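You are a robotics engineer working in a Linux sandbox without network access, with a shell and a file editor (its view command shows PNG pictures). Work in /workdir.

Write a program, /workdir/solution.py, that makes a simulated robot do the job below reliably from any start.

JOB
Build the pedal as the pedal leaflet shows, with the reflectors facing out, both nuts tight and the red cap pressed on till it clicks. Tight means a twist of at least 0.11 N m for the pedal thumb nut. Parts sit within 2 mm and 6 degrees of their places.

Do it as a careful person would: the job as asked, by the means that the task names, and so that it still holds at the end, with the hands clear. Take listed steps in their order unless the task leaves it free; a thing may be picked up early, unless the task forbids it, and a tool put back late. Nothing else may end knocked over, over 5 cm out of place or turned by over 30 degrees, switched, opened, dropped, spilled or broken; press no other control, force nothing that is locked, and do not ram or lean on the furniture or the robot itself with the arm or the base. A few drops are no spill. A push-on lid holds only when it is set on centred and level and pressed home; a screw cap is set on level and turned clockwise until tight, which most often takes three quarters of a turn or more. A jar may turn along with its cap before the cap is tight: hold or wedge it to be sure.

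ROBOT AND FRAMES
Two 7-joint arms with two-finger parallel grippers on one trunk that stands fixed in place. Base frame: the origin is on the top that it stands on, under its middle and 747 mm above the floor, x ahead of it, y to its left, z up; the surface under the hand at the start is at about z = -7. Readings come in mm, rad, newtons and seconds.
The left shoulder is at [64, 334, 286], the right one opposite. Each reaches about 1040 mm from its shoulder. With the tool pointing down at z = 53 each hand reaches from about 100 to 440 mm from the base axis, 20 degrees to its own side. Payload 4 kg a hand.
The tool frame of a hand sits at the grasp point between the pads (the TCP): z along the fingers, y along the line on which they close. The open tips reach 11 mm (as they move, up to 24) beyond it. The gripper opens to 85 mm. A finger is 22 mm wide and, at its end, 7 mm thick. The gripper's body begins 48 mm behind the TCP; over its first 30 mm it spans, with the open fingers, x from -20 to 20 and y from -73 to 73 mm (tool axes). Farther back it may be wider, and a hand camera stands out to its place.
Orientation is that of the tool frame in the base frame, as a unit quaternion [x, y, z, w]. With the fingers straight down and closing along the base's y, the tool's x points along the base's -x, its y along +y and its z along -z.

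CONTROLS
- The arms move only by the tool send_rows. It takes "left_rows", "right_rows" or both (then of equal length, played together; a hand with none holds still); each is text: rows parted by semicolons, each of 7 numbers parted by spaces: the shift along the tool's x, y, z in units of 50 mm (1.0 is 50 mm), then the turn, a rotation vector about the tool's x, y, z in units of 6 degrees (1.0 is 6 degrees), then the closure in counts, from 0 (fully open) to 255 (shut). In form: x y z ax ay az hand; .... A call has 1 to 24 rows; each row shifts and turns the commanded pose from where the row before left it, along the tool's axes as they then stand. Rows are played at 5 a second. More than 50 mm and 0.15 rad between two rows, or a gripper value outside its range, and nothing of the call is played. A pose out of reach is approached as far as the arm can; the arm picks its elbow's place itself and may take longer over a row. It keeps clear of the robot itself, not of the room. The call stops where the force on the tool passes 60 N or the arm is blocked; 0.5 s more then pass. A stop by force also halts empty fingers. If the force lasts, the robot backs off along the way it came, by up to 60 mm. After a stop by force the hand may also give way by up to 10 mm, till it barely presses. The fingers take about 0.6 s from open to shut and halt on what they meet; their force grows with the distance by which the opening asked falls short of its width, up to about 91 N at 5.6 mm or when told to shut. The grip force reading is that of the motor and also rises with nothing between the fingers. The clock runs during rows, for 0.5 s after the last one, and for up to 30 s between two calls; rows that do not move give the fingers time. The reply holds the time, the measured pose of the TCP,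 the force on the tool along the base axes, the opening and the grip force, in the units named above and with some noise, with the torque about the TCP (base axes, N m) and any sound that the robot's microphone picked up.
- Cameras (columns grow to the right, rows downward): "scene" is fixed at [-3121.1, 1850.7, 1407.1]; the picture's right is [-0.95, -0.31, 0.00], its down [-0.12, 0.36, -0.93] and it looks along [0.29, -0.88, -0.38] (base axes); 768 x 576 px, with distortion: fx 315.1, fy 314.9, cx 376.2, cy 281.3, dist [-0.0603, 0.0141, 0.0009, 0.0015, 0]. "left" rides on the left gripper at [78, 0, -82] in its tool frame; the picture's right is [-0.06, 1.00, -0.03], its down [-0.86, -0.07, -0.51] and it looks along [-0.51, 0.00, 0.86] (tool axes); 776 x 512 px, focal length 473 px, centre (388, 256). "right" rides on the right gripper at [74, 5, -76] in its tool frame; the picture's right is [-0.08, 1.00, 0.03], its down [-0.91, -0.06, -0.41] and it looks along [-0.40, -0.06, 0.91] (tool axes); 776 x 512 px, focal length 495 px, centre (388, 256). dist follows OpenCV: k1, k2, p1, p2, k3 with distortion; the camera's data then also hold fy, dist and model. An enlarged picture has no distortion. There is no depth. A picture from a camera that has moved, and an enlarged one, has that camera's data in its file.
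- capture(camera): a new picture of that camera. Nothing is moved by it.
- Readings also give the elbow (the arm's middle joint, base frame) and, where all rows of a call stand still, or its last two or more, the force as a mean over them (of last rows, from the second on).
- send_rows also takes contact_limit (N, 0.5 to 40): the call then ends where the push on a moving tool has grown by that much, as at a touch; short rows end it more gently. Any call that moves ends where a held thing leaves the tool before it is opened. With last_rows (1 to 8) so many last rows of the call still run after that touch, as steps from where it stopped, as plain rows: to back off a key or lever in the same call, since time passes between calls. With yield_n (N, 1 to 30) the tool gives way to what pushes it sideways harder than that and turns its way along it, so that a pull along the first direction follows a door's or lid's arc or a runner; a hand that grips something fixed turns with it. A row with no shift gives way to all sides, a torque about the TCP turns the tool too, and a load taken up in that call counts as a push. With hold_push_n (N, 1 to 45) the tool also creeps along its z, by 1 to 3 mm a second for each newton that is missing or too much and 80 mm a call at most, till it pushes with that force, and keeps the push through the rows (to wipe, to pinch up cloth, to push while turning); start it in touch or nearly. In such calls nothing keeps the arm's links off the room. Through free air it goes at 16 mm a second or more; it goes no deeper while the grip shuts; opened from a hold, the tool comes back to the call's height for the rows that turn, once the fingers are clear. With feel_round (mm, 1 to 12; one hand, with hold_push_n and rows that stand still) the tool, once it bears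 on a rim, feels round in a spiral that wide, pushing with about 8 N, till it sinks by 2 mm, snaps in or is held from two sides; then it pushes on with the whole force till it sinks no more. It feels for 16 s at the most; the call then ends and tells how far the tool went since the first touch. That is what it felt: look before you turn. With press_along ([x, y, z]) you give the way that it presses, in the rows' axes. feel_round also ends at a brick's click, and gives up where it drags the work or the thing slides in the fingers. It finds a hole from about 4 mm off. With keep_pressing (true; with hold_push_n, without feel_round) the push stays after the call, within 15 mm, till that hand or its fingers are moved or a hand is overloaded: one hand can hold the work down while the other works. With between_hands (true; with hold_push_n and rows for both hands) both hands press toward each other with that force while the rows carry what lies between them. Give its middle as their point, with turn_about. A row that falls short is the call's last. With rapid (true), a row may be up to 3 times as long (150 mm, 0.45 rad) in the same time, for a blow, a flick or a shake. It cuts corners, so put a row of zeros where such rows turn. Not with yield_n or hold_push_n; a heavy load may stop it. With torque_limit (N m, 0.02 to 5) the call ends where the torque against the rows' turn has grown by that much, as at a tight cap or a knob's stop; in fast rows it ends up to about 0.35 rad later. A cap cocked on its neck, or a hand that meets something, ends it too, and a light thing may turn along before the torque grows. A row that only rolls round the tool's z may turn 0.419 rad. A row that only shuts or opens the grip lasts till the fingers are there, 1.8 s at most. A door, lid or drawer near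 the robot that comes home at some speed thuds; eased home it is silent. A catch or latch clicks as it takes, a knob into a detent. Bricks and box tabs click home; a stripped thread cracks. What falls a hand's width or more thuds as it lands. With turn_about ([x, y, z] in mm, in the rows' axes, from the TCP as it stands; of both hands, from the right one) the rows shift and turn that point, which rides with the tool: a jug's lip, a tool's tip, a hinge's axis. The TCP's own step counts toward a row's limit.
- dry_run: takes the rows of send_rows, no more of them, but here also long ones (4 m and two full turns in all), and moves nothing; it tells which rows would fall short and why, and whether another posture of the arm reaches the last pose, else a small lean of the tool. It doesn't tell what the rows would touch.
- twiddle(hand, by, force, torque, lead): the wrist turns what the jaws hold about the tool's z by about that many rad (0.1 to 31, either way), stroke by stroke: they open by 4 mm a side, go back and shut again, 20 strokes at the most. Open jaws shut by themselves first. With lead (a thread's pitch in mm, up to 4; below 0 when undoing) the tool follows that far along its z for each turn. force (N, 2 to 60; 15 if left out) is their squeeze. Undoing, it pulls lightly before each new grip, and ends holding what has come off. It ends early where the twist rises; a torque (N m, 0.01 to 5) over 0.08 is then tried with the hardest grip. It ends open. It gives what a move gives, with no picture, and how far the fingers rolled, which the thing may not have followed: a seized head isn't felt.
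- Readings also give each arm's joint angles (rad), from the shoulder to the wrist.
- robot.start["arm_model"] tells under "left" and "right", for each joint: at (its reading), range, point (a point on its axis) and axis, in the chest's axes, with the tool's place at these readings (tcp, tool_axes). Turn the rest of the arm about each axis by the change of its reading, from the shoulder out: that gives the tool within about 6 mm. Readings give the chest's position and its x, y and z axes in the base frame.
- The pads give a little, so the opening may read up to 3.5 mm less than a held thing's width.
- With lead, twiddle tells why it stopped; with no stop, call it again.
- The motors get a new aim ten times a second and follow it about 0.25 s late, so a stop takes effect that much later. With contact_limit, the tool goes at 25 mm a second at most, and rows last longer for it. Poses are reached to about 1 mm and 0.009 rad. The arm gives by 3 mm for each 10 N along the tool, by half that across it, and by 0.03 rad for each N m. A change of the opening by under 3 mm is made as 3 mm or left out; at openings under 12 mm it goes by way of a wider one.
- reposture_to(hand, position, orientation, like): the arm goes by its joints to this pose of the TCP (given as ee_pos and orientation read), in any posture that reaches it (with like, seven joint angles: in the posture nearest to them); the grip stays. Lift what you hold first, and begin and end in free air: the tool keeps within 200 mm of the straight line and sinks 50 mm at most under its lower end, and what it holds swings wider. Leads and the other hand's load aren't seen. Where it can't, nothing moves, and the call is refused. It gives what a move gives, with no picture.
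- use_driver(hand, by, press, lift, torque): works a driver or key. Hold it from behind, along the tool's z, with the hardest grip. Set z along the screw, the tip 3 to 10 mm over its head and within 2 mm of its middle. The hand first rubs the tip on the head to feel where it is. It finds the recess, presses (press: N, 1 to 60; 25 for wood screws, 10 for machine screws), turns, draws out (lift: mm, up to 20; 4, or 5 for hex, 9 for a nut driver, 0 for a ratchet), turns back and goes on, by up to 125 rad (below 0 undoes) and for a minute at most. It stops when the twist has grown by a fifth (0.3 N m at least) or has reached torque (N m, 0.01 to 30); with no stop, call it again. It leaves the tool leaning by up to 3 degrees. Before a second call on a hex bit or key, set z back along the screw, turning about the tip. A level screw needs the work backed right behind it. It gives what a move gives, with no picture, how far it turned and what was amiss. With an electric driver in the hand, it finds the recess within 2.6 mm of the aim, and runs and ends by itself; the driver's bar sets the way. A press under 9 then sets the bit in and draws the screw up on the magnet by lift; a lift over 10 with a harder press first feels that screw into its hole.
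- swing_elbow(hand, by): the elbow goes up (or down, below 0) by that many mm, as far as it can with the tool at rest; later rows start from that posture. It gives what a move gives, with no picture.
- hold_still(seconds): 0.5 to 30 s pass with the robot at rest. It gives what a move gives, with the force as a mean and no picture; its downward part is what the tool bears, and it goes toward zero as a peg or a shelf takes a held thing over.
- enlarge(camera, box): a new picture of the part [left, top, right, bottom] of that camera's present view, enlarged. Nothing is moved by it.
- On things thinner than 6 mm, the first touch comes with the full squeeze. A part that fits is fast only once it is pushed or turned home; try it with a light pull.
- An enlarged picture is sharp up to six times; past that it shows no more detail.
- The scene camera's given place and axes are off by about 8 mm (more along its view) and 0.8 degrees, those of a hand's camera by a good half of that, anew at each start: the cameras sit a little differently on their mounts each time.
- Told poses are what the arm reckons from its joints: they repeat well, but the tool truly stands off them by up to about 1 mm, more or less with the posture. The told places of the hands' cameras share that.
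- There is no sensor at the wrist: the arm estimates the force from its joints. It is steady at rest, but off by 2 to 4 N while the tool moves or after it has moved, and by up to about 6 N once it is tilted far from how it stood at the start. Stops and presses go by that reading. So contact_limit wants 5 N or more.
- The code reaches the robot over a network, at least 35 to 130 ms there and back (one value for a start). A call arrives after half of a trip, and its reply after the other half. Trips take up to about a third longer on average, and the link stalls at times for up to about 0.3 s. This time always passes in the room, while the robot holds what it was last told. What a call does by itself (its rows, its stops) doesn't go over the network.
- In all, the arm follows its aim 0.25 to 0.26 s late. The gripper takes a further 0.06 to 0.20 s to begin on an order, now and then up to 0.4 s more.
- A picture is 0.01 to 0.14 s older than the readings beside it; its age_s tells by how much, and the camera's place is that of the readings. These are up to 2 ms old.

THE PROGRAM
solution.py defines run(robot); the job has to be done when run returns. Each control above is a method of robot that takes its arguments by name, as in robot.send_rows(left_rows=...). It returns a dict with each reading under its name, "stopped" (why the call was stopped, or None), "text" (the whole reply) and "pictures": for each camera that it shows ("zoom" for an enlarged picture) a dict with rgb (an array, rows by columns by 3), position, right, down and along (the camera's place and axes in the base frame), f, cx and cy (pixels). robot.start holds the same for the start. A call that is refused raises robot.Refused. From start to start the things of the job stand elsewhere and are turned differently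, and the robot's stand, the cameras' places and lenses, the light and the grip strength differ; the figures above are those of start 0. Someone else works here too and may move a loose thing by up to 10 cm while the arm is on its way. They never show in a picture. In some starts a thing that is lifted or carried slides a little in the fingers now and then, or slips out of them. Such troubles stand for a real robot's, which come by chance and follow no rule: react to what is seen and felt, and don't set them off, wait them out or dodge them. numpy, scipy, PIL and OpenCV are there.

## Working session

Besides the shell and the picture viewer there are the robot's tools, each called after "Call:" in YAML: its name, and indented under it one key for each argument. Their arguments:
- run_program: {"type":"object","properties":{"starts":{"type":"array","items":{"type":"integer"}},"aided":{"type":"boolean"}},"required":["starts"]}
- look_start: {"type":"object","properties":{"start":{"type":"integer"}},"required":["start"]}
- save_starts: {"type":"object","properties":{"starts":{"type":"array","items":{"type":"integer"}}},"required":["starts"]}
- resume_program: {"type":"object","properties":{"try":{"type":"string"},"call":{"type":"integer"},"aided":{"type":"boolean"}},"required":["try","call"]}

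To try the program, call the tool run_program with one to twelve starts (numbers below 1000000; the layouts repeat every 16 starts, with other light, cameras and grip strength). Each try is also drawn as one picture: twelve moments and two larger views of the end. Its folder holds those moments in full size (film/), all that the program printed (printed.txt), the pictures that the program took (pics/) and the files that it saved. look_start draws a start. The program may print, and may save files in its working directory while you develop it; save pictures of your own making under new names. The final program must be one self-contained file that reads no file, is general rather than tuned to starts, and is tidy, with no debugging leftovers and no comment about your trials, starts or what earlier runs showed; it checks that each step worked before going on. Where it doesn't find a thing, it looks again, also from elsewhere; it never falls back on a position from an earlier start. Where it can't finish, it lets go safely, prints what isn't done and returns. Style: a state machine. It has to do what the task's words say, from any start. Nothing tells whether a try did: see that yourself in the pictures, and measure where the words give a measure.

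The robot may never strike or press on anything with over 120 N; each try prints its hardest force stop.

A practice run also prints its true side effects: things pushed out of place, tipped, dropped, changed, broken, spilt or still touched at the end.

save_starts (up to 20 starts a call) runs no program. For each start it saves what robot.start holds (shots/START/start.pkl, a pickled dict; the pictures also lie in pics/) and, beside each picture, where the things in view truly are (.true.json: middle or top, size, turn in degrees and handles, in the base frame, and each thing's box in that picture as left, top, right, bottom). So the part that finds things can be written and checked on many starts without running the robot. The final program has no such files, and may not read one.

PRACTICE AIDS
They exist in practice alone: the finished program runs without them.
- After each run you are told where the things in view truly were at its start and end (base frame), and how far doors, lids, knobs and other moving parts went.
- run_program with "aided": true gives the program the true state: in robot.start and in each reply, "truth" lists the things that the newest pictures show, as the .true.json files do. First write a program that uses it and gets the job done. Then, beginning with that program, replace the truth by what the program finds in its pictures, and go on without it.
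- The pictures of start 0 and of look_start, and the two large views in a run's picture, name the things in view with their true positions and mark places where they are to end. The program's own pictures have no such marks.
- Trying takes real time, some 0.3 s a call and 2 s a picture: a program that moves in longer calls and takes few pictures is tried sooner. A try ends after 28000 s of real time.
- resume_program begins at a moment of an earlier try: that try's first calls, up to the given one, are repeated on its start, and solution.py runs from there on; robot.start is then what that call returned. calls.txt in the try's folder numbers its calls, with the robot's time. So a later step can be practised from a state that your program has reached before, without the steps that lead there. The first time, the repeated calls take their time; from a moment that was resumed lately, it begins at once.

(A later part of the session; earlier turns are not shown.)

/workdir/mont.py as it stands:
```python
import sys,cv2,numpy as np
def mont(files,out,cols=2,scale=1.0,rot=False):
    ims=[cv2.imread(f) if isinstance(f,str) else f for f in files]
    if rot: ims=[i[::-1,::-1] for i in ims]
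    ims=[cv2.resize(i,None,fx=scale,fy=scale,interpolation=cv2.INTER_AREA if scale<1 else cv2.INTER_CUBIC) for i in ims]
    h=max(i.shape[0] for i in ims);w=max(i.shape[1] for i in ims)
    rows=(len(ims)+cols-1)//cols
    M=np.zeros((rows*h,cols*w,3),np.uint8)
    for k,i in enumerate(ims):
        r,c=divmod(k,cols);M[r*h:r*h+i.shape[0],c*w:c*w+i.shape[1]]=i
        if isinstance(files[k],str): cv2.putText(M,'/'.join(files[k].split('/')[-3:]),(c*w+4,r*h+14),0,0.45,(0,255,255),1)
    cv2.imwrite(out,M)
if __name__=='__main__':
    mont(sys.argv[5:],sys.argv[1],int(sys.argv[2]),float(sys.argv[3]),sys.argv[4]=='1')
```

View /workdir/v/a.png

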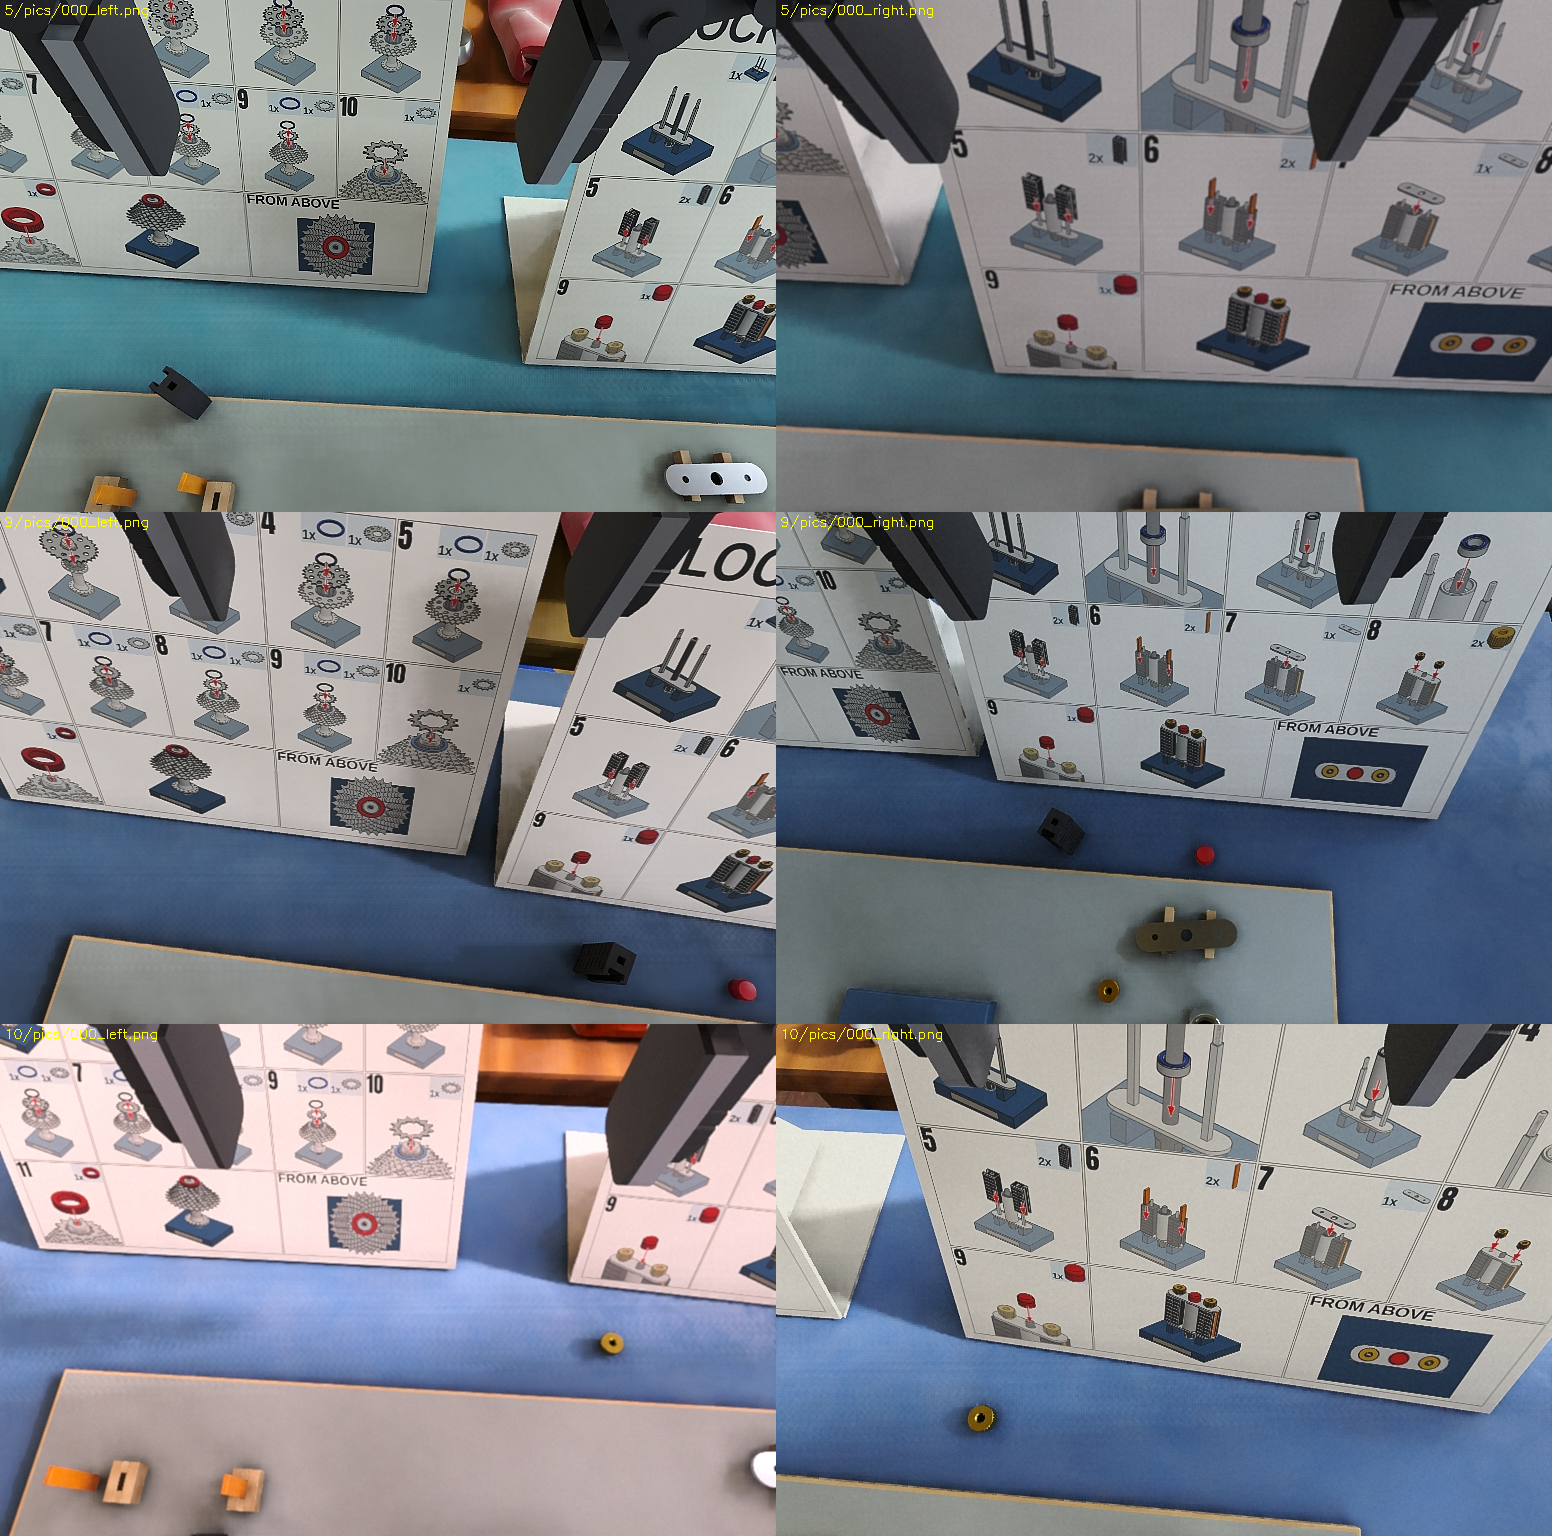

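```bash
cd /workdir; cat > lib0.py <<'E'
import numpy as np, pickle, json, cv2
from scipy.spatial.transform import Rotation as Rot
def down(yaw=0.0, pitch=0.0):
    R0=np.array([[-1.,0,0],[0,1,0],[0,0,-1]])
    return Rot.from_euler('z',yaw,degrees=True).as_matrix()@R0@Rot.from_euler('y',pitch,degrees=True).as_matrix()
class B:
    def __init__(s,robot):
        s.r=robot; s.last=robot.start; s.grip={'left':0,'right':0}; s.n=0; s.truth={}
    def pose(s,h):
        return np.array(s.last[h+'_ee_pos'],float), Rot.from_quat(s.last[h+'_orientation']).as_matrix()
    def rows(s,h,p1,R1,step=45,p0=None,R0=None):
        if p0 is None: p0,R0=s.pose(h)
        w=Rot.from_matrix(R0.T@R1).as_rotvec()
        n=int(max(1,np.ceil(np.linalg.norm(p1-p0)/step),np.ceil(np.linalg.norm(w)/0.14)))
        out=[];R=R0
        for i in range(n):
            d=R.T@(p1-p0)/n
            out.append(list(d/50)+list(np.degrees(w/n)/6)+[s.grip[h]])
            R=R@Rot.from_rotvec(w/n).as_matrix()
        return out
    def send(s,h,rows,**k):
        for i in range(0,len(rows),24):
            t=';'.join(' '.join('%.5f'%v for v in r[:6])+' %d'%r[6] for r in rows[i:i+24])
            s.last=s.r.send_rows(**{h+'_rows':t},**k)
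            if s.last['stopped']: print('STOP',s.last['stopped']);break
        return s.last
    def move(s,h,p,R=None,step=45,**k):
        p=np.array(p,float)
        if R is None: R=s.pose(h)[1]
        r=s.send(h,s.rows(h,p,R,step),**k)
        q,Q=s.pose(h)
        print('move',h,p.round(1),'err',(q-p).round(2),np.degrees(Rot.from_matrix(R.T@Q).as_rotvec()).round(2),'F',r[h+'_wrist_force'],'q',r[h+'_joint angles'],'t',r['time_s'])
        return r
    def snap(s,h,tag=''):
        r=s.r.capture(camera=h)
        pic=r['pictures'][h]
        d={k:v for k,v in r.items() if k!='pictures'}
        d['pic']=pic; d['hand']=h
        pickle.dump(d,open('s%03d_%s%s.pkl'%(s.n,h,tag),'wb')); s.n+=1
        return r
E
cat lib0.py > solution.py; cat >> solution.py <<'E'
def run(robot):
    b=B(robot)
    print(robot.start.get('truth'))
    r=robot.enlarge(camera='scene',box=[30,205,190,325]); print(r['text'])
    r=b.move('right',[330,-290,380],down(0,-20)); print(r['text'], list(r.keys()), list(r['pictures'].keys()))
    r=b.snap('right'); print(r['text'], list(r.keys()))
    b.move('right',[300,-290,300],down(0,-30)); b.snap('right')
    b.move('left',[350,330,380],down(0,0))
    for y in (-400,-250,-100):
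        b.move('right',[330,y,300],down(0,20)); r=b.snap('right')
        print(r.get('truth'))
    b.move('right',[330,-400,300],down(0,0))
    for y in (300,150,0):
        b.move('left',[330,y,300],down(0,25)); r=b.snap('left')
    print(r.get('truth'))
E
```

```text
(no output)
```

Call:
run_program:
  starts: [0]
  aided: true

```text
start 0: the program ran to its end; ended at 23 s after 19 calls; force stops 0; side effects: none; picture: runs/002_start0/film.png
truly, at the start (base frame, mm): pedal barrel middle [321.0, -398.0, 37.0], turned -140.0 degrees; rubber tread block middle [228.0, 134.0, 37.0], turned -39.0 degrees; pedal end plate middle [345.0, -324.0, 18.0], turned -96.0 degrees; pedal thumb nut middle [390.0, -350.0, 12.0], turned 82.0 degrees; pedal leaflet middle [570.0, -291.0, 117.0], turned -88.0 degrees; cassette leaflet middle [552.0, 156.0, 117.0], turned -85.0 degrees; pedal board middle [260.0, -101.0, 7.0], turned -85.0 degrees; pedal spindle in its jig middle [206.0, -106.0, 64.0], turned -85.0 degrees
truly, at the end (base frame, mm): pedal bearing middle [200.0, -266.0, 16.0], turned -102.0 degrees; pedal bearing middle [206.0, -335.0, 16.0], turned -103.0 degrees; pedal barrel middle [321.0, -398.0, 37.0], turned -140.0 degrees; rubber tread block middle [228.0, 134.0, 37.0], turned -39.0 degrees; pedal reflector middle [274.0, 165.0, 36.0], turned 103.0 degrees; rubber tread block middle [279.0, -200.0, 37.0], turned 116.0 degrees; pedal reflector middle [266.0, 66.0, 36.0], turned 94.0 degrees; pedal end plate middle [345.0, -324.0, 18.0], turned -96.0 degrees; pedal thumb nut middle [390.0, -350.0, 12.0], turned 82.0 degrees; pedal thumb nut middle [159.0, -301.0, 2.0], turned 62.0 degrees; dust cap middle [169.0, -206.0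, 12.0], turned 16.0 degrees; cassette leaflet middle [552.0, 156.0, 117.0], turned -85.0 degrees; pedal board middle [260.0, -101.0, 7.0], turned -85.0 degrees; pedal spindle in its jig middle [206.0, -106.0, 64.0], turned -85.0 degrees; pedal leaflet middle [570.0, -291.0, 117.0], turned -88.0 degrees
, -0.5] q [2.363, -0.461, 1.963, 1.698, 0.241, 1.679, 2.667] t 18.5
move left [330. 150. 300.] err [0.1 1.3 1. ] [ 0.09 -0.07  0.14] F [-1.5, -2.3, -0.7] q [2.806, -0.531, 2.023, 1.583, 0.166, 1.632, 2.327] t 20.9
move left [330.   0. 300.] err [ 0.7 38.9  0. ] [ 0.14 -0.18 -0.09] F [-0.6, -1.3, 0.9] q [3.063, -0.916, 1.597, 1.386, 0.494, 1.752, 1.751] t 23.1
[{'name': 'pedal bearing', 'centre': [200.0, -266.0, 16.0], 'size': [19.0, 19.0, 6.0], 'yaw': -102.0, 'tilt': 0, 'foot_top_z': [13.0, 19.0]}, {'name': 'pedal bearing', 'centre': [206.0, -335.0, 16.0], 'size': [19.0, 19.0, 6.0], 'yaw': -103.0, 'tilt': 0, 'foot_top_z': [13.0, 19.0]}, {'name': 'pedal barrel', 'centre': [321.0, -398.0, 37.0], 'size': [25.0, 24.0, 63.0], 'yaw': -140.0, 'tilt': 0, 'foot_top_z': [5.0, 68.0]}, {'name': 'rubber tread block', 'centre': [228.0, 134.0, 37.0], 'size': [26.0, 20.0, 63.0], 'yaw': -39.0, 'tilt': 0, 'foot_top_z': [5.0, 68.0]}, {'name': 'pedal reflector', 'centre': [274.0, 165.0, 36.0], 'size': [4.0, 12.0, 61.0], 'yaw': 103.0, 'tilt': 0, 'foot_top_z': [5.0, 66.0]}, {'name': 'rubber tread block', 'centre': [279.0, -200.0, 37.0], 'size': [26.0, 20.0, 63.0], 'yaw': 116.0, 'tilt': 0, 'foot_top_z': [5.0, 68.0]}, {'name': 'pedal reflector', 'centre': [266.0, 66.0, 36.0], 'size': [4.0, 12.0, 61.0], 'yaw': 94.0, 'tilt': 0, 'foot_top_z': [5.0, 66.0]}, {'name': 'pedal end plate', 'centre': [345.0, -324.0, 18.0], 'size': [87.0, 24.0, 3.0], 'yaw': -96.0, 'tilt': 0, 'foot_top_z': [17.0, 20.0]}, {'name':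 'pedal thumb nut', 'centre': [390.0, -350.0, 12.0], 'size': [19.0, 19.0, 14.0], 'yaw': 82.0, 'tilt': 0, 'foot_top_z': [5.0, 19.0]}, {'name': 'pedal thumb nut', 'centre': [159.0, -301.0, 2.0], 'size': [19.0, 19.0, 14.0], 'yaw': 62.0, 'tilt': 51, 'foot_top_z': [-12.0, 16.0]}, {'name': 'dust cap', 'centre': [169.0, -206.0, 12.0], 'size': [18.0, 18.0, 14.0], 'yaw': 16.0, 'tilt': 0, 'foot_top_z': [5.0, 19.0]}, {'name': 'cassette leaflet', 'centre': [552.0, 156.0, 117.0], 'size': [392.0, 180.0, 247.0], 'yaw': -85.0, 'tilt': 0, 'foot_top_z': [-7.0, 240.0]}, {'name': 'pedal board', 'centre': [260.0, -101.0, 7.0], 'size': [713.0, 218.0, 28.0], 'yaw': -85.0, 'tilt': 0, 'foot_top_z': [-7.0, 21.0]}, {'name': 'pedal spindle in its jig', 'centre': [206.0, -106.0, 64.0], 'size': [129.0, 89.0, 118.0], 'yaw': -85.0, 'tilt': 0, 'foot_top_z': [5.0, 123.0]}, {'name': 'pedal leaflet', 'centre': [570.0, -291.0, 117.0], 'size': [392.0, 180.0, 247.0], 'yaw': -88.0, 'tilt': 0, 'foot_top_z': [-7.0, 240.0]}]
```

```bash
cd /workdir; ls runs/002_start0 runs/002_start0/pics; cut -c1-400 runs/002_start0/printed.txt; cat runs/002_start0/calls.txt | cut -c1-200
```

```text
runs/002_start0:
calls.txt
film
film.png
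pics
printed.txt
s000_right.pkl
s001_right.pkl
s002_right.pkl
s003_right.pkl
s004_right.pkl
s005_left.pkl
s006_left.pkl
s007_left.pkl
solution.py

runs/002_start0/pics:
000_left.json
000_left.png
000_right.json
000_right.png
000_scene.json
000_scene.png
001_zoom.json
001_zoom.png
003_right.json
003_right.png
005_right.json
005_right.png
009_right.json
009_right.png
011_right.json
011_right.png
014_right.json
014_right.png
017_left.json
017_left.png
020_left.json
020_left.png
022_left.json
022_left.png
[{'name': 'pedal barrel', 'centre': [321.0, -398.0, 37.0], 'size': [25.0, 24.0, 63.0], 'yaw': -140.0, 'tilt': 0, 'foot_top_z': [5.0, 68.0]}, {'name': 'rubber tread block', 'centre': [228.0, 134.0, 37.0], 'size': [26.0, 20.0, 63.0], 'yaw': -39.0, 'tilt': 0, 'foot_top_z': [5.0, 68.0]}, {'name': 'pedal end plate', 'centre': [345.0, -324.0, 18.0], 'size': [87.0, 24.0, 3.0], 'yaw': -96.0, 'tilt': 0, 'f
4.29 times; it has an f, cx and cy of its own
move right [ 330. -290.  380.] err [-0.4  0.1 -0.3] [ 0.45  0.08 -0.08] F [1.2, -0.3, 3.5] q [-0.407, -0.387, -0.36, 1.944, -0.152, 1.213, -3.065] t 2.1
time_s: 2.1
left_ee_pos: [453.8, -74.2, 360.0]
left_orientation: [0.0, 1.0, 0.0, 0.0]
left_wrist_force: [0.5, -1.1, 0.3]
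left_ft_torque: [0.17, 0.07, 0.01]
left_finger_gap: 85.2
left_gripper_force: 0.0
left_joint angles: [0.799, 0.648, 0.007, 0.77, -0.005, 1.724, 2.347]
left_elbow: [240.9, 152.0, 621.0]
right_ee_pos: [329.6, -289.9, 379.7]
right_orientation: [0.0, 0.985, -0.004, 0.173]
right_wrist_force: [1.2, -0.3, 3.5]
right_ft_torque: [0.2, 0.41, 0.0]
right_finger_gap: 85.2
right_gripper_force: 0.1
right_joint angles: [-0.407, -0.387, -0.36, 1.944, -0.152, 1.213, -3.065]
right_elbow: [-90.0, -272.0, 675.0]
right joints allow a turn about the tool's z of: [1.222, -6.283]
chest position: [0.1, -0.1, 285.8]
chest axes: [[1.0, 0.0, 0.0], [0.0, 1.0, 0.0], [0.0, 0.0, 1.0]] ['stopped', 'text', 'time_s', 'left_ee_pos', 'left_orientation', 'left_wrist_force', 'left_ft_torque', 'left_finger_gap', 'left_gripper_force', 'left_joint angles', 'left_elbow', 'right_ee_pos', 'right_orientation', 'right_wrist_force', 'right_ft_torque', 'right_finger_gap', 'right_gripper_force', 'right_joint angles', 'right_elbow', 
taken ['stopped', 'text', 'taken', 'truth', 'pictures']
move right [ 300. -290.  300.] err [-0.2  0.3  0.5] [-0.47  0.09  0.01] F [0.6, 0.2, 0.9] q [-0.588, -0.623, -0.356, 2.347, -0.428, 0.906, -2.714] t 3.3
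move left [350. 330. 380.] err [-0.6 -0.2 -0.1] [0.11 0.   0.11] F [0.8, -4.0, -0.7] q [0.789, -0.105, 0.712, 1.7, 0.066, 1.52, 3.06] t 7.1
move right [ 330. -400.  300.] err [ 0.7 -0.7 -0.4] [-0.23 -0.08 -0.04] F [1.3, 0.4, 1.4] q [-0.503, 0.234, -0.386, 1.698, 0.12, 1.574, -3.051] t 9.1
[{'name': 'pedal bearing', 'centre': [200.0, -266.0, 16.0], 'size': [19.0, 19.0, 6.0], 'yaw': -102.0, 'tilt': 0, 'foot_top_z': [13.0, 19.0]}, {'name': 'pedal bearing', 'centre': [206.0, -335.0, 16.0], 'size': [19.0, 19.0, 6.0], 'yaw': -103.0, 'tilt': 0, 'foot_top_z': [13.0, 19.0]}, {'name': 'pedal barrel', 'centre': [321.0, -398.0, 37.0], 'size': [25.0, 24.0, 63.0], 'yaw': -140.0, 'tilt': 0, 'foot
move right [ 330. -250.  300.] err [-0.3  1.4 -0.2] [0.21 0.04 0.15] F [1.7, 0.5, 0.5] q [0.991, 0.295, 1.018, 1.73, -0.229, 1.613, -3.06] t 11.4
[{'name': 'pedal bearing', 'centre': [200.0, -266.0, 16.0], 'size': [19.0, 19.0, 6.0], 'yaw': -102.0, 'tilt': 0, 'foot_top_z': [13.0, 19.0]}, {'name': 'pedal bearing', 'centre': [206.0, -335.0, 16.0], 'size': [19.0, 19.0, 6.0], 'yaw': -103.0, 'tilt': 0, 'foot_top_z': [13.0, 19.0]}, {'name': 'pedal barrel', 'centre': [321.0, -398.0, 37.0], 'size': [25.0, 24.0, 63.0], 'yaw': -140.0, 'tilt': 0, 'foot
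move right [ 330. -100.  300.] err [-0.1 -1.5  1. ] [-0.02  0.15  0.11] F [-0.1, 0.1, 1.9] q [1.361, 0.635, 1.417, 1.557, -0.602, 1.84, -3.063] t 13.7
[{'name': 'pedal bearing', 'centre': [200.0, -266.0, 16.0], 'size': [19.0, 19.0, 6.0], 'yaw': -102.0, 'tilt': 0, 'foot_top_z': [13.0, 19.0]}, {'name': 'pedal bearing', 'centre': [206.0, -335.0, 16.0], 'size': [19.0, 19.0, 6.0], 'yaw': -103.0, 'tilt': 0, 'foot_top_z': [13.0, 19.0]}, {'name': 'pedal barrel', 'centre': [321.0, -398.0, 37.0], 'size': [25.0, 24.0, 63.0], 'yaw': -140.0, 'tilt': 0, 'foot
move right [ 330. -400.  300.] err [ 0.8 -0.3 -0.7] [-0.46 -0.23 -0.23] F [0.7, 1.3, 2.6] q [1.419, 0.279, 2.037, 1.96, -0.265, 1.321, -2.436] t 15.9
move left [330. 300. 300.] err [ 0.3 -0.1 -0.5] [-0.22  0.29 -0.05] F [-2.0, -2.9, -0.5] q [2.363, -0.461, 1.963, 1.698, 0.241, 1.679, 2.667] t 18.5
move left [330. 150. 300.] err [0.1 1.3 1. ] [ 0.09 -0.07  0.14] F [-1.5, -2.3, -0.7] q [2.806, -0.531, 2.023, 1.583, 0.166, 1.632, 2.327] t 20.9
move left [330.   0. 300.] err [ 0.7 38.9  0. ] [ 0.14 -0.18 -0.09] F [-0.6, -1.3, 0.9] q [3.063, -0.916, 1.597, 1.386, 0.494, 1.752, 1.751] t 23.1
[{'name': 'pedal bearing', 'centre': [200.0, -266.0, 16.0], 'size': [19.0, 19.0, 6.0], 'yaw': -102.0, 'tilt': 0, 'foot_top_z': [13.0, 19.0]}, {'name': 'pedal bearing', 'centre': [206.0, -335.0, 16.0], 'size': [19.0, 19.0, 6.0], 'yaw': -103.0, 'tilt': 0, 'foot_top_z': [13.0, 19.0]}, {'name': 'pedal barrel', 'centre': [321.0, -398.0, 37.0], 'size': [25.0, 24.0, 63.0], 'yaw': -140.0, 'tilt': 0, 'foot
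1 0.1 s enlarge
2 2.1 s send_rows
3 2.3 s capture
4 3.3 s send_rows
5 3.5 s capture
6 7.1 s send_rows
7 9.1 s send_rows
8 9.3 s capture
9 11.4 s send_rows
10 11.5 s capture
11 13.7 s send_rows
12 13.9 s capture
13 15.9 s send_rows
14 18.5 s send_rows
15 18.7 s capture
16 20.9 s send_rows
17 21.0 s capture
18 23.1 s send_rows
19 23.3 s capture
```

View /workdir/runs/002_start0/film.png

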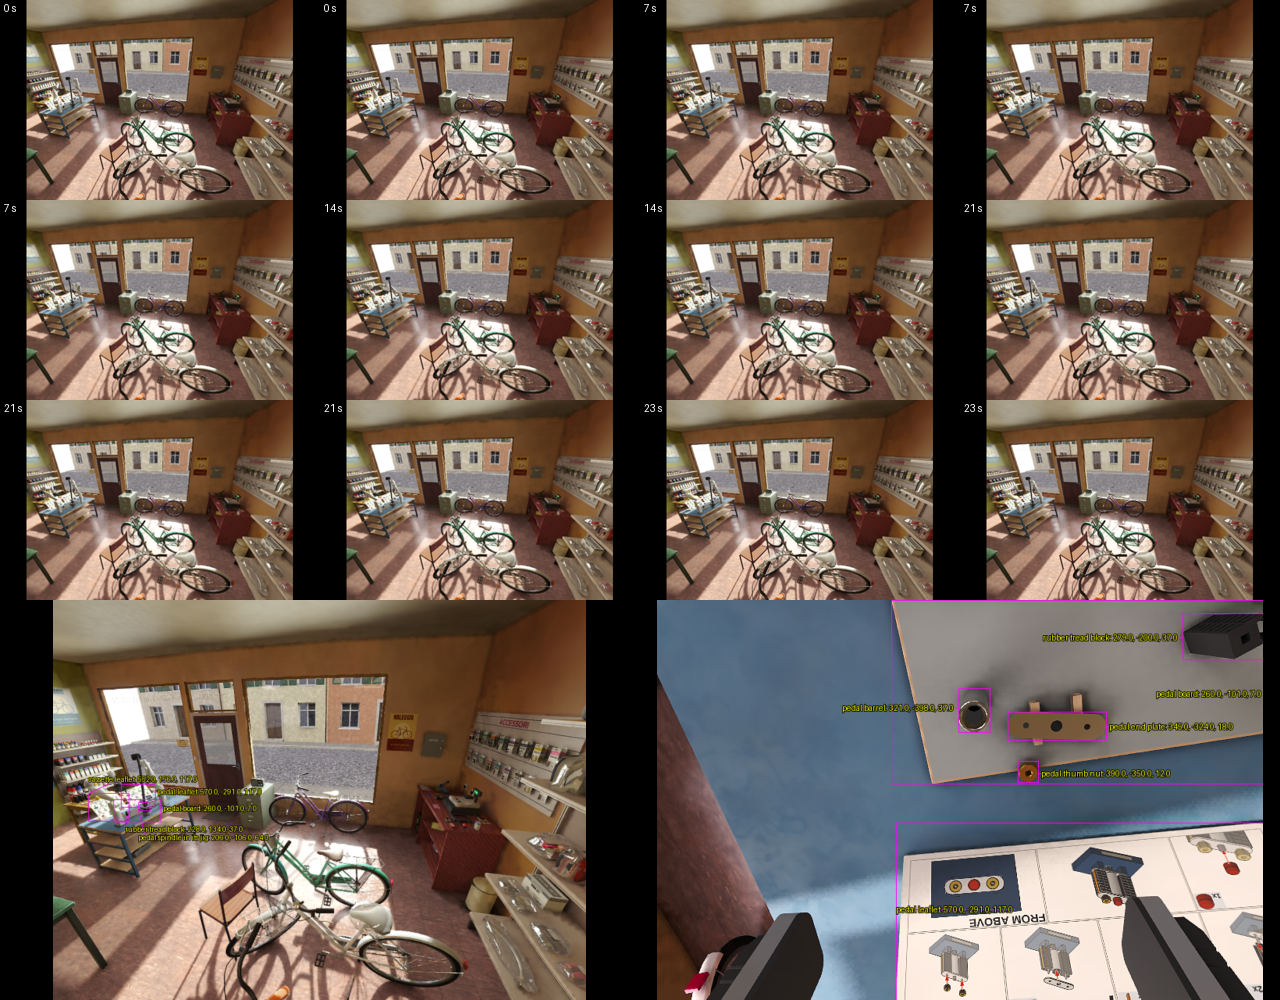

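```bash
cd /workdir; P=runs/002_start0/pics; python3 mont.py v/a.png 2 1 1 $P/003_right.png $P/005_right.png $P/011_right.png $P/014_right.png $P/020_left.png $P/022_left.png
```

```text
(no output)
```

View /workdir/v/a.png

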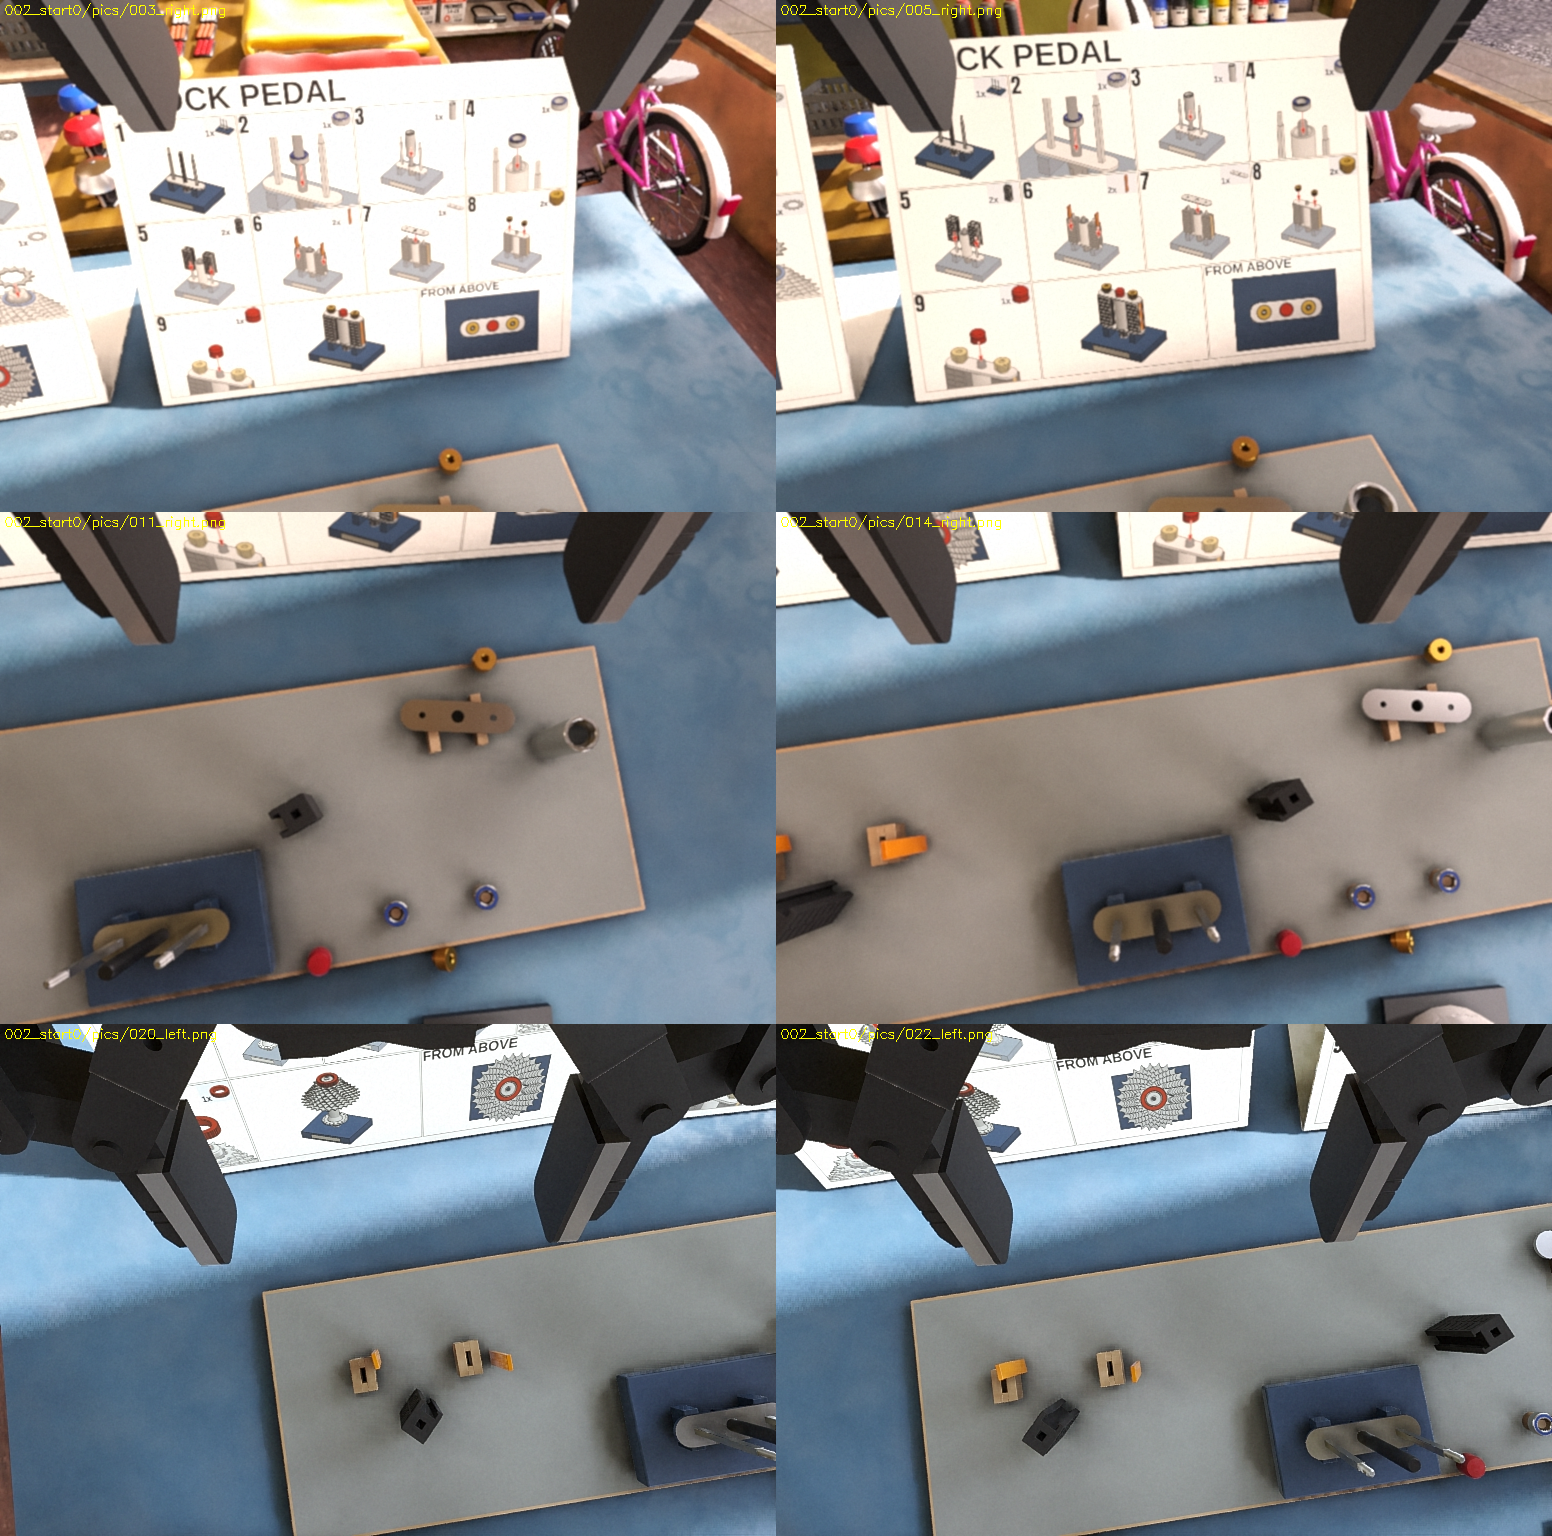

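View /workdir/runs/002_start0/pics/001_zoom.png

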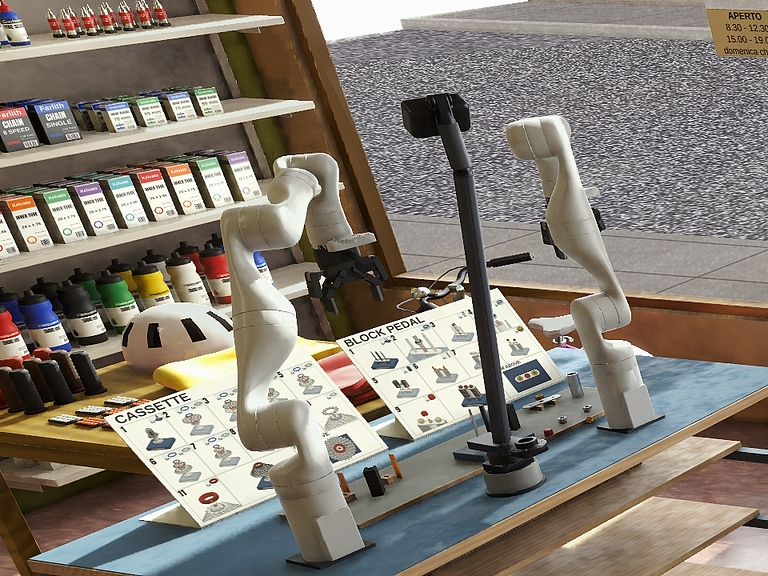

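```bash
cd /workdir; df -h . | tail -1; python3 -c "
import pickle,numpy as np
from scipy.spatial.transform import Rotation as Rot
np.set_printoptions(precision=2,suppress=True,linewidth=200)
for s in range(16):
    st=pickle.load(open(f'shots/{s}/start.pkl','rb'))
    o=''
    for h in ('left','right'):
        R=Rot.from_quat(st[h+'_orientation']).as_matrix();p=np.array(st[h+'_ee_pos']);c=st['pictures'][h]
        o+=f\" | {(R.T@(c['position']-p)).round(0)} {R.T@c['along']} f{c['f']:.0f} {c['rgb'].shape[:2]} {'dist' in c} q{np.array(st[h+'_joint angles'])[[2,6]]}\"
    print(s,o,st['pictures']['scene']['position'].round(0))
"; pip list 2>/dev/null | head -40; which gcc g++
```

```text
/dev/vda        252G  1.5G   80G   2% /
0  | [ 78.  -0. -83.] [-0.51 -0.    0.86] f473 (512, 776) False q[0.01 2.35] | [ 74.   6. -76.] [-0.4  -0.06  0.91] f495 (512, 776) False q[ 0.45 -2.47] [-3121.  1851.  1407.]
1  | [ 78.  -5. -77.] [-0.5  -0.05  0.87] f423 (512, 776) False q[-0.02  2.42] | [ 82.   6. -77.] [-0.51 -0.05  0.86] f498 (512, 776) False q[ 0.28 -2.37] [-3635.  1896.   787.]
2  | [ 75.   1. -80.] [-0.5   0.02  0.87] f452 (512, 776) False q[-0.69  2.46] | [ 81.   6. -78.] [-0.41  0.06  0.91] f494 (512, 776) False q[-0.84  2.47] [-3034.  2385.  1227.]
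3  | [ 76.   2. -77.] [-0.47 -0.02  0.88] f514 (512, 776) False q[-0.57  2.48] | [ 81.   0. -83.] [-0.48 -0.01  0.88] f463 (512, 776) False q[1.21 2.3 ] [-3936.  1438.  1189.]
4  | [ 83.  -5. -81.] [-0.37  0.01  0.93] f525 (512, 776) False q[0.01 2.25] | [ 80.   1. -78.] [-0.5   0.    0.87] f510 (512, 776) False q[ 0.23 -2.38] [-2058.  2928.  1112.]
5  | [ 82.  -3. -79.] [-0.49 -0.06  0.87] f473 (512, 776) False q[-0.06  2.45] | [ 73.  -5. -77.] [-0.45 -0.    0.89] f448 (512, 776) False q[-0.96  2.46] [-2708.  3264.  1384.]
6  | [ 80.   2. -81.] [-0.5   0.02  0.87] f417 (512, 776) False q[-0.56  2.34] | [ 79.  -1. -80.] [-0.45 -0.03  0.89] f421 (512, 776) False q[ 0.85 -2.49] [-1852.  3079.  1362.]
7  | [ 75.  -6. -78.] [-0.41 -0.03  0.91] f462 (512, 776) False q[ 0.89 -2.45] | [ 78.  -2. -76.] [-0.41 -0.03  0.91] f509 (512, 776) False q[0.02 2.29] [-273. 2258. 1159.]
8  | [ 85.  -1. -83.] [-0.46 -0.04  0.89] f510 (512, 776) False q[0.11 2.31] | [ 79.  -3. -78.] [-0.48 -0.02  0.87] f422 (512, 776) False q[ 0.3  -2.38] [-1816.  3214.  1390.]
9  | [ 83.   1. -76.] [-0.36 -0.02  0.93] f486 (512, 776) False q[-0.33  2.36] | [ 83.  -5. -81.] [-0.36  0.05  0.93] f466 (512, 776) False q[1.18 2.32] [-1867.  2625.  1219.]
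10  | [ 80.   2. -79.] [-0.43  0.04  0.9 ] f527 (512, 776) False q[-0.42  2.4 ] | [ 82.  -5. -78.] [-0.35  0.05  0.93] f477 (512, 776) False q[-1.1   2.43] [-2758.  4372.  1310.]
11  | [ 82.   5. -76.] [-0.37 -0.02  0.93] f522 (512, 776) False q[-1.28  2.45] | [ 85.  -4. -81.] [-0.51  0.01  0.86] f480 (512, 776) False q[-0.61  2.42] [-2301.  2530.  1376.]
12  | [ 81.  -3. -80.] [-0.49 -0.06  0.87] f479 (512, 776) False q[0.01 2.4 ] | [ 82.  -3. -81.] [-0.37  0.07  0.93] f466 (512, 776) False q[ 0.53 -2.53] [-1374.  2462.  1226.]
13  | [ 82.  -2. -83.] [-0.43  0.06  0.9 ] f450 (512, 776) False q[0.01 2.47] | [ 80.  -3. -78.] [-0.38 -0.03  0.92] f444 (512, 776) False q[ 1.18 -2.48] [-2893.  2972.  1475.]
14  | [ 82.  -6. -79.] [-0.37 -0.04  0.93] f501 (512, 776) False q[-0.67  2.52] | [ 77.  -6. -79.] [-0.39  0.03  0.92] f420 (512, 776) False q[-0.68  2.45] [-3507.  2595.  1504.]
15  | [ 77.  -1. -79.] [-0.38  0.02  0.92] f445 (512, 776) False q[-0.57  2.17] | [ 83.   7. -82.] [-0.49  0.07  0.87] f444 (512, 776) False q[ 0.74 -2.46] [-1252.  2912.  1475.]which: no gcc in (/usr/local/sbin:/usr/local/bin:/usr/sbin:/usr/bin:/sbin:/bin)
which: no g++ in (/usr/local/sbin:/usr/local/bin:/usr/sbin:/usr/bin:/sbin:/bin)
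```

```bash
cd /workdir; cat > lib0.py <<'E'
import numpy as np, pickle, json, cv2, time
from scipy.spatial.transform import Rotation as Rot
np.set_printoptions(precision=2,suppress=True,linewidth=200)
FOOT={'left':np.array([60.,330]),'right':np.array([60.,-330])}
def wrap(a): return (a+180)%360-180
def down(psi, pitch=0.0):
    """tool x (camera side) points to heading psi; pitch>0 swings the fingers toward the camera side"""
    R0=np.array([[1.,0,0],[0,-1,0],[0,0,-1]])
    return Rot.from_euler('z',psi,degrees=True).as_matrix()@R0@Rot.from_euler('y',pitch,degrees=True).as_matrix()
def azim(h,p): return np.degrees(np.arctan2(p[1]-FOOT[h][1],p[0]-FOOT[h][0]))
def heading(R):
    y=R[:,1]; return np.degrees(np.arctan2(y[0],-y[1]))
class B:
    def __init__(s,robot):
        s.r=robot; s.last=robot.start; s.grip={'left':0,'right':0}; s.n=0; s.truth={}
    def pose(s,h):
        return np.array(s.last[h+'_ee_pos'],float), Rot.from_quat(s.last[h+'_orientation']).as_matrix()
    def rows(s,h,p1,R1,step=45):
        p0,R0=s.pose(h)
        a0,a1=azim(h,p0-300*R0[:,2]),azim(h,p1-300*R1[:,2])
        h0=a0+wrap(heading(R0)-a0);h1=a1+wrap(heading(R1)-a1)
        T0=down(h0).T@R0;T1=down(h1).T@R1
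        w=Rot.from_matrix(T0.T@T1).as_rotvec()
        n=int(max(1,np.ceil(np.linalg.norm(p1-p0)/step),np.ceil(np.hypot(np.linalg.norm(w),np.radians(h1-h0))/0.135)))
        out=[];R=R0
        for i in range(n):
            t=(i+1)/n
            Rn=down(h0+t*(h1-h0))@T0@Rot.from_rotvec(w*t).as_matrix()
            d=R.T@(p1-p0)/n
            out.append(list(d/50)+list(np.degrees(Rot.from_matrix(R.T@Rn).as_rotvec())/6)+[s.grip[h]])
            R=Rn
        return out
    def send(s,h,rows,**k):
        for i in range(0,len(rows),24):
            t=';'.join(' '.join('%.5f'%v for v in r[:6])+' %d'%r[6] for r in rows[i:i+24])
            s.last=s.r.send_rows(**{h+'_rows':t},**k)
            if s.last['stopped']: print('STOP',s.last['stopped']);break
        return s.last
    def move(s,h,p,R=None,step=45,**k):
        p=np.array(p,float)
        if R is None: R=s.pose(h)[1]
        r=s.send(h,s.rows(h,p,R,step)+[[0]*6+[s.grip[h]]],**k)
        q,Q=s.pose(h)
        print('move',h,p.round(1),'err',(q-p).round(2),np.degrees(Rot.from_matrix(R.T@Q).as_rotvec()).round(2),'F',r[h+'_wrist_force'],'q',r[h+'_joint angles'],'t',r['time_s'])
        return r
    def jaws(s,h,c):
        s.grip[h]=c; r=s.send(h,[[0]*6+[c]]); print('jaws',c,r[h+'_finger_gap'],r[h+'_gripper_force']); return r
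    def snap(s,h,tag='',box=None):
        r=s.r.capture(camera=h) if box is None else s.r.enlarge(camera=h,box=[int(v) for v in box])
        pic=dict(r['pictures'][h if box is None else 'zoom'])
        d={k:v for k,v in s.last.items() if k not in('pictures','arm_model')}
        d['truth']=r.get('truth')
        for t in r.get('truth') or []:
            s.truth[(t['name'],tuple(np.round(np.array(t['centre'])/8)))]=t
        pic['rgb']=cv2.imencode('.png',pic['rgb'])[1]
        d['pic']=pic; d['hand']=h; d['box']=box
        pickle.dump(d,open('s%03d_%s%s.pkl'%(s.n,h,tag),'wb')); s.n+=1
        return r
E
cat lib0.py > solution.py; cat >> solution.py <<'E'
def run(robot):
    b=B(robot); t0=time.time()
    for h,sg in (('left',1),('right',-1)):
        p,R=b.pose(h); b.move(h,[p[0],p[1],max(p[2],330)])
    for h,sg in (('left',1),('right',-1)):
        b.move(h,[260,sg*420,340],down(0,20))
    for h,sg in (('left',1),('right',-1)):
        b.snap(h)
        for y in (220,20):
            b.move(h,[260,sg*y,340],down(0,20)); b.snap(h)
        b.move(h,[280,sg*150,300],down(-sg*90,0)); b.snap(h)
        b.move(h,[280,sg*350,300],down(-sg*90,0)); b.snap(h)
    json.dump(list(b.truth.values()),open('truth.json','w'))
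    print('real',time.time()-t0)
E
```

```text
(no output)
```

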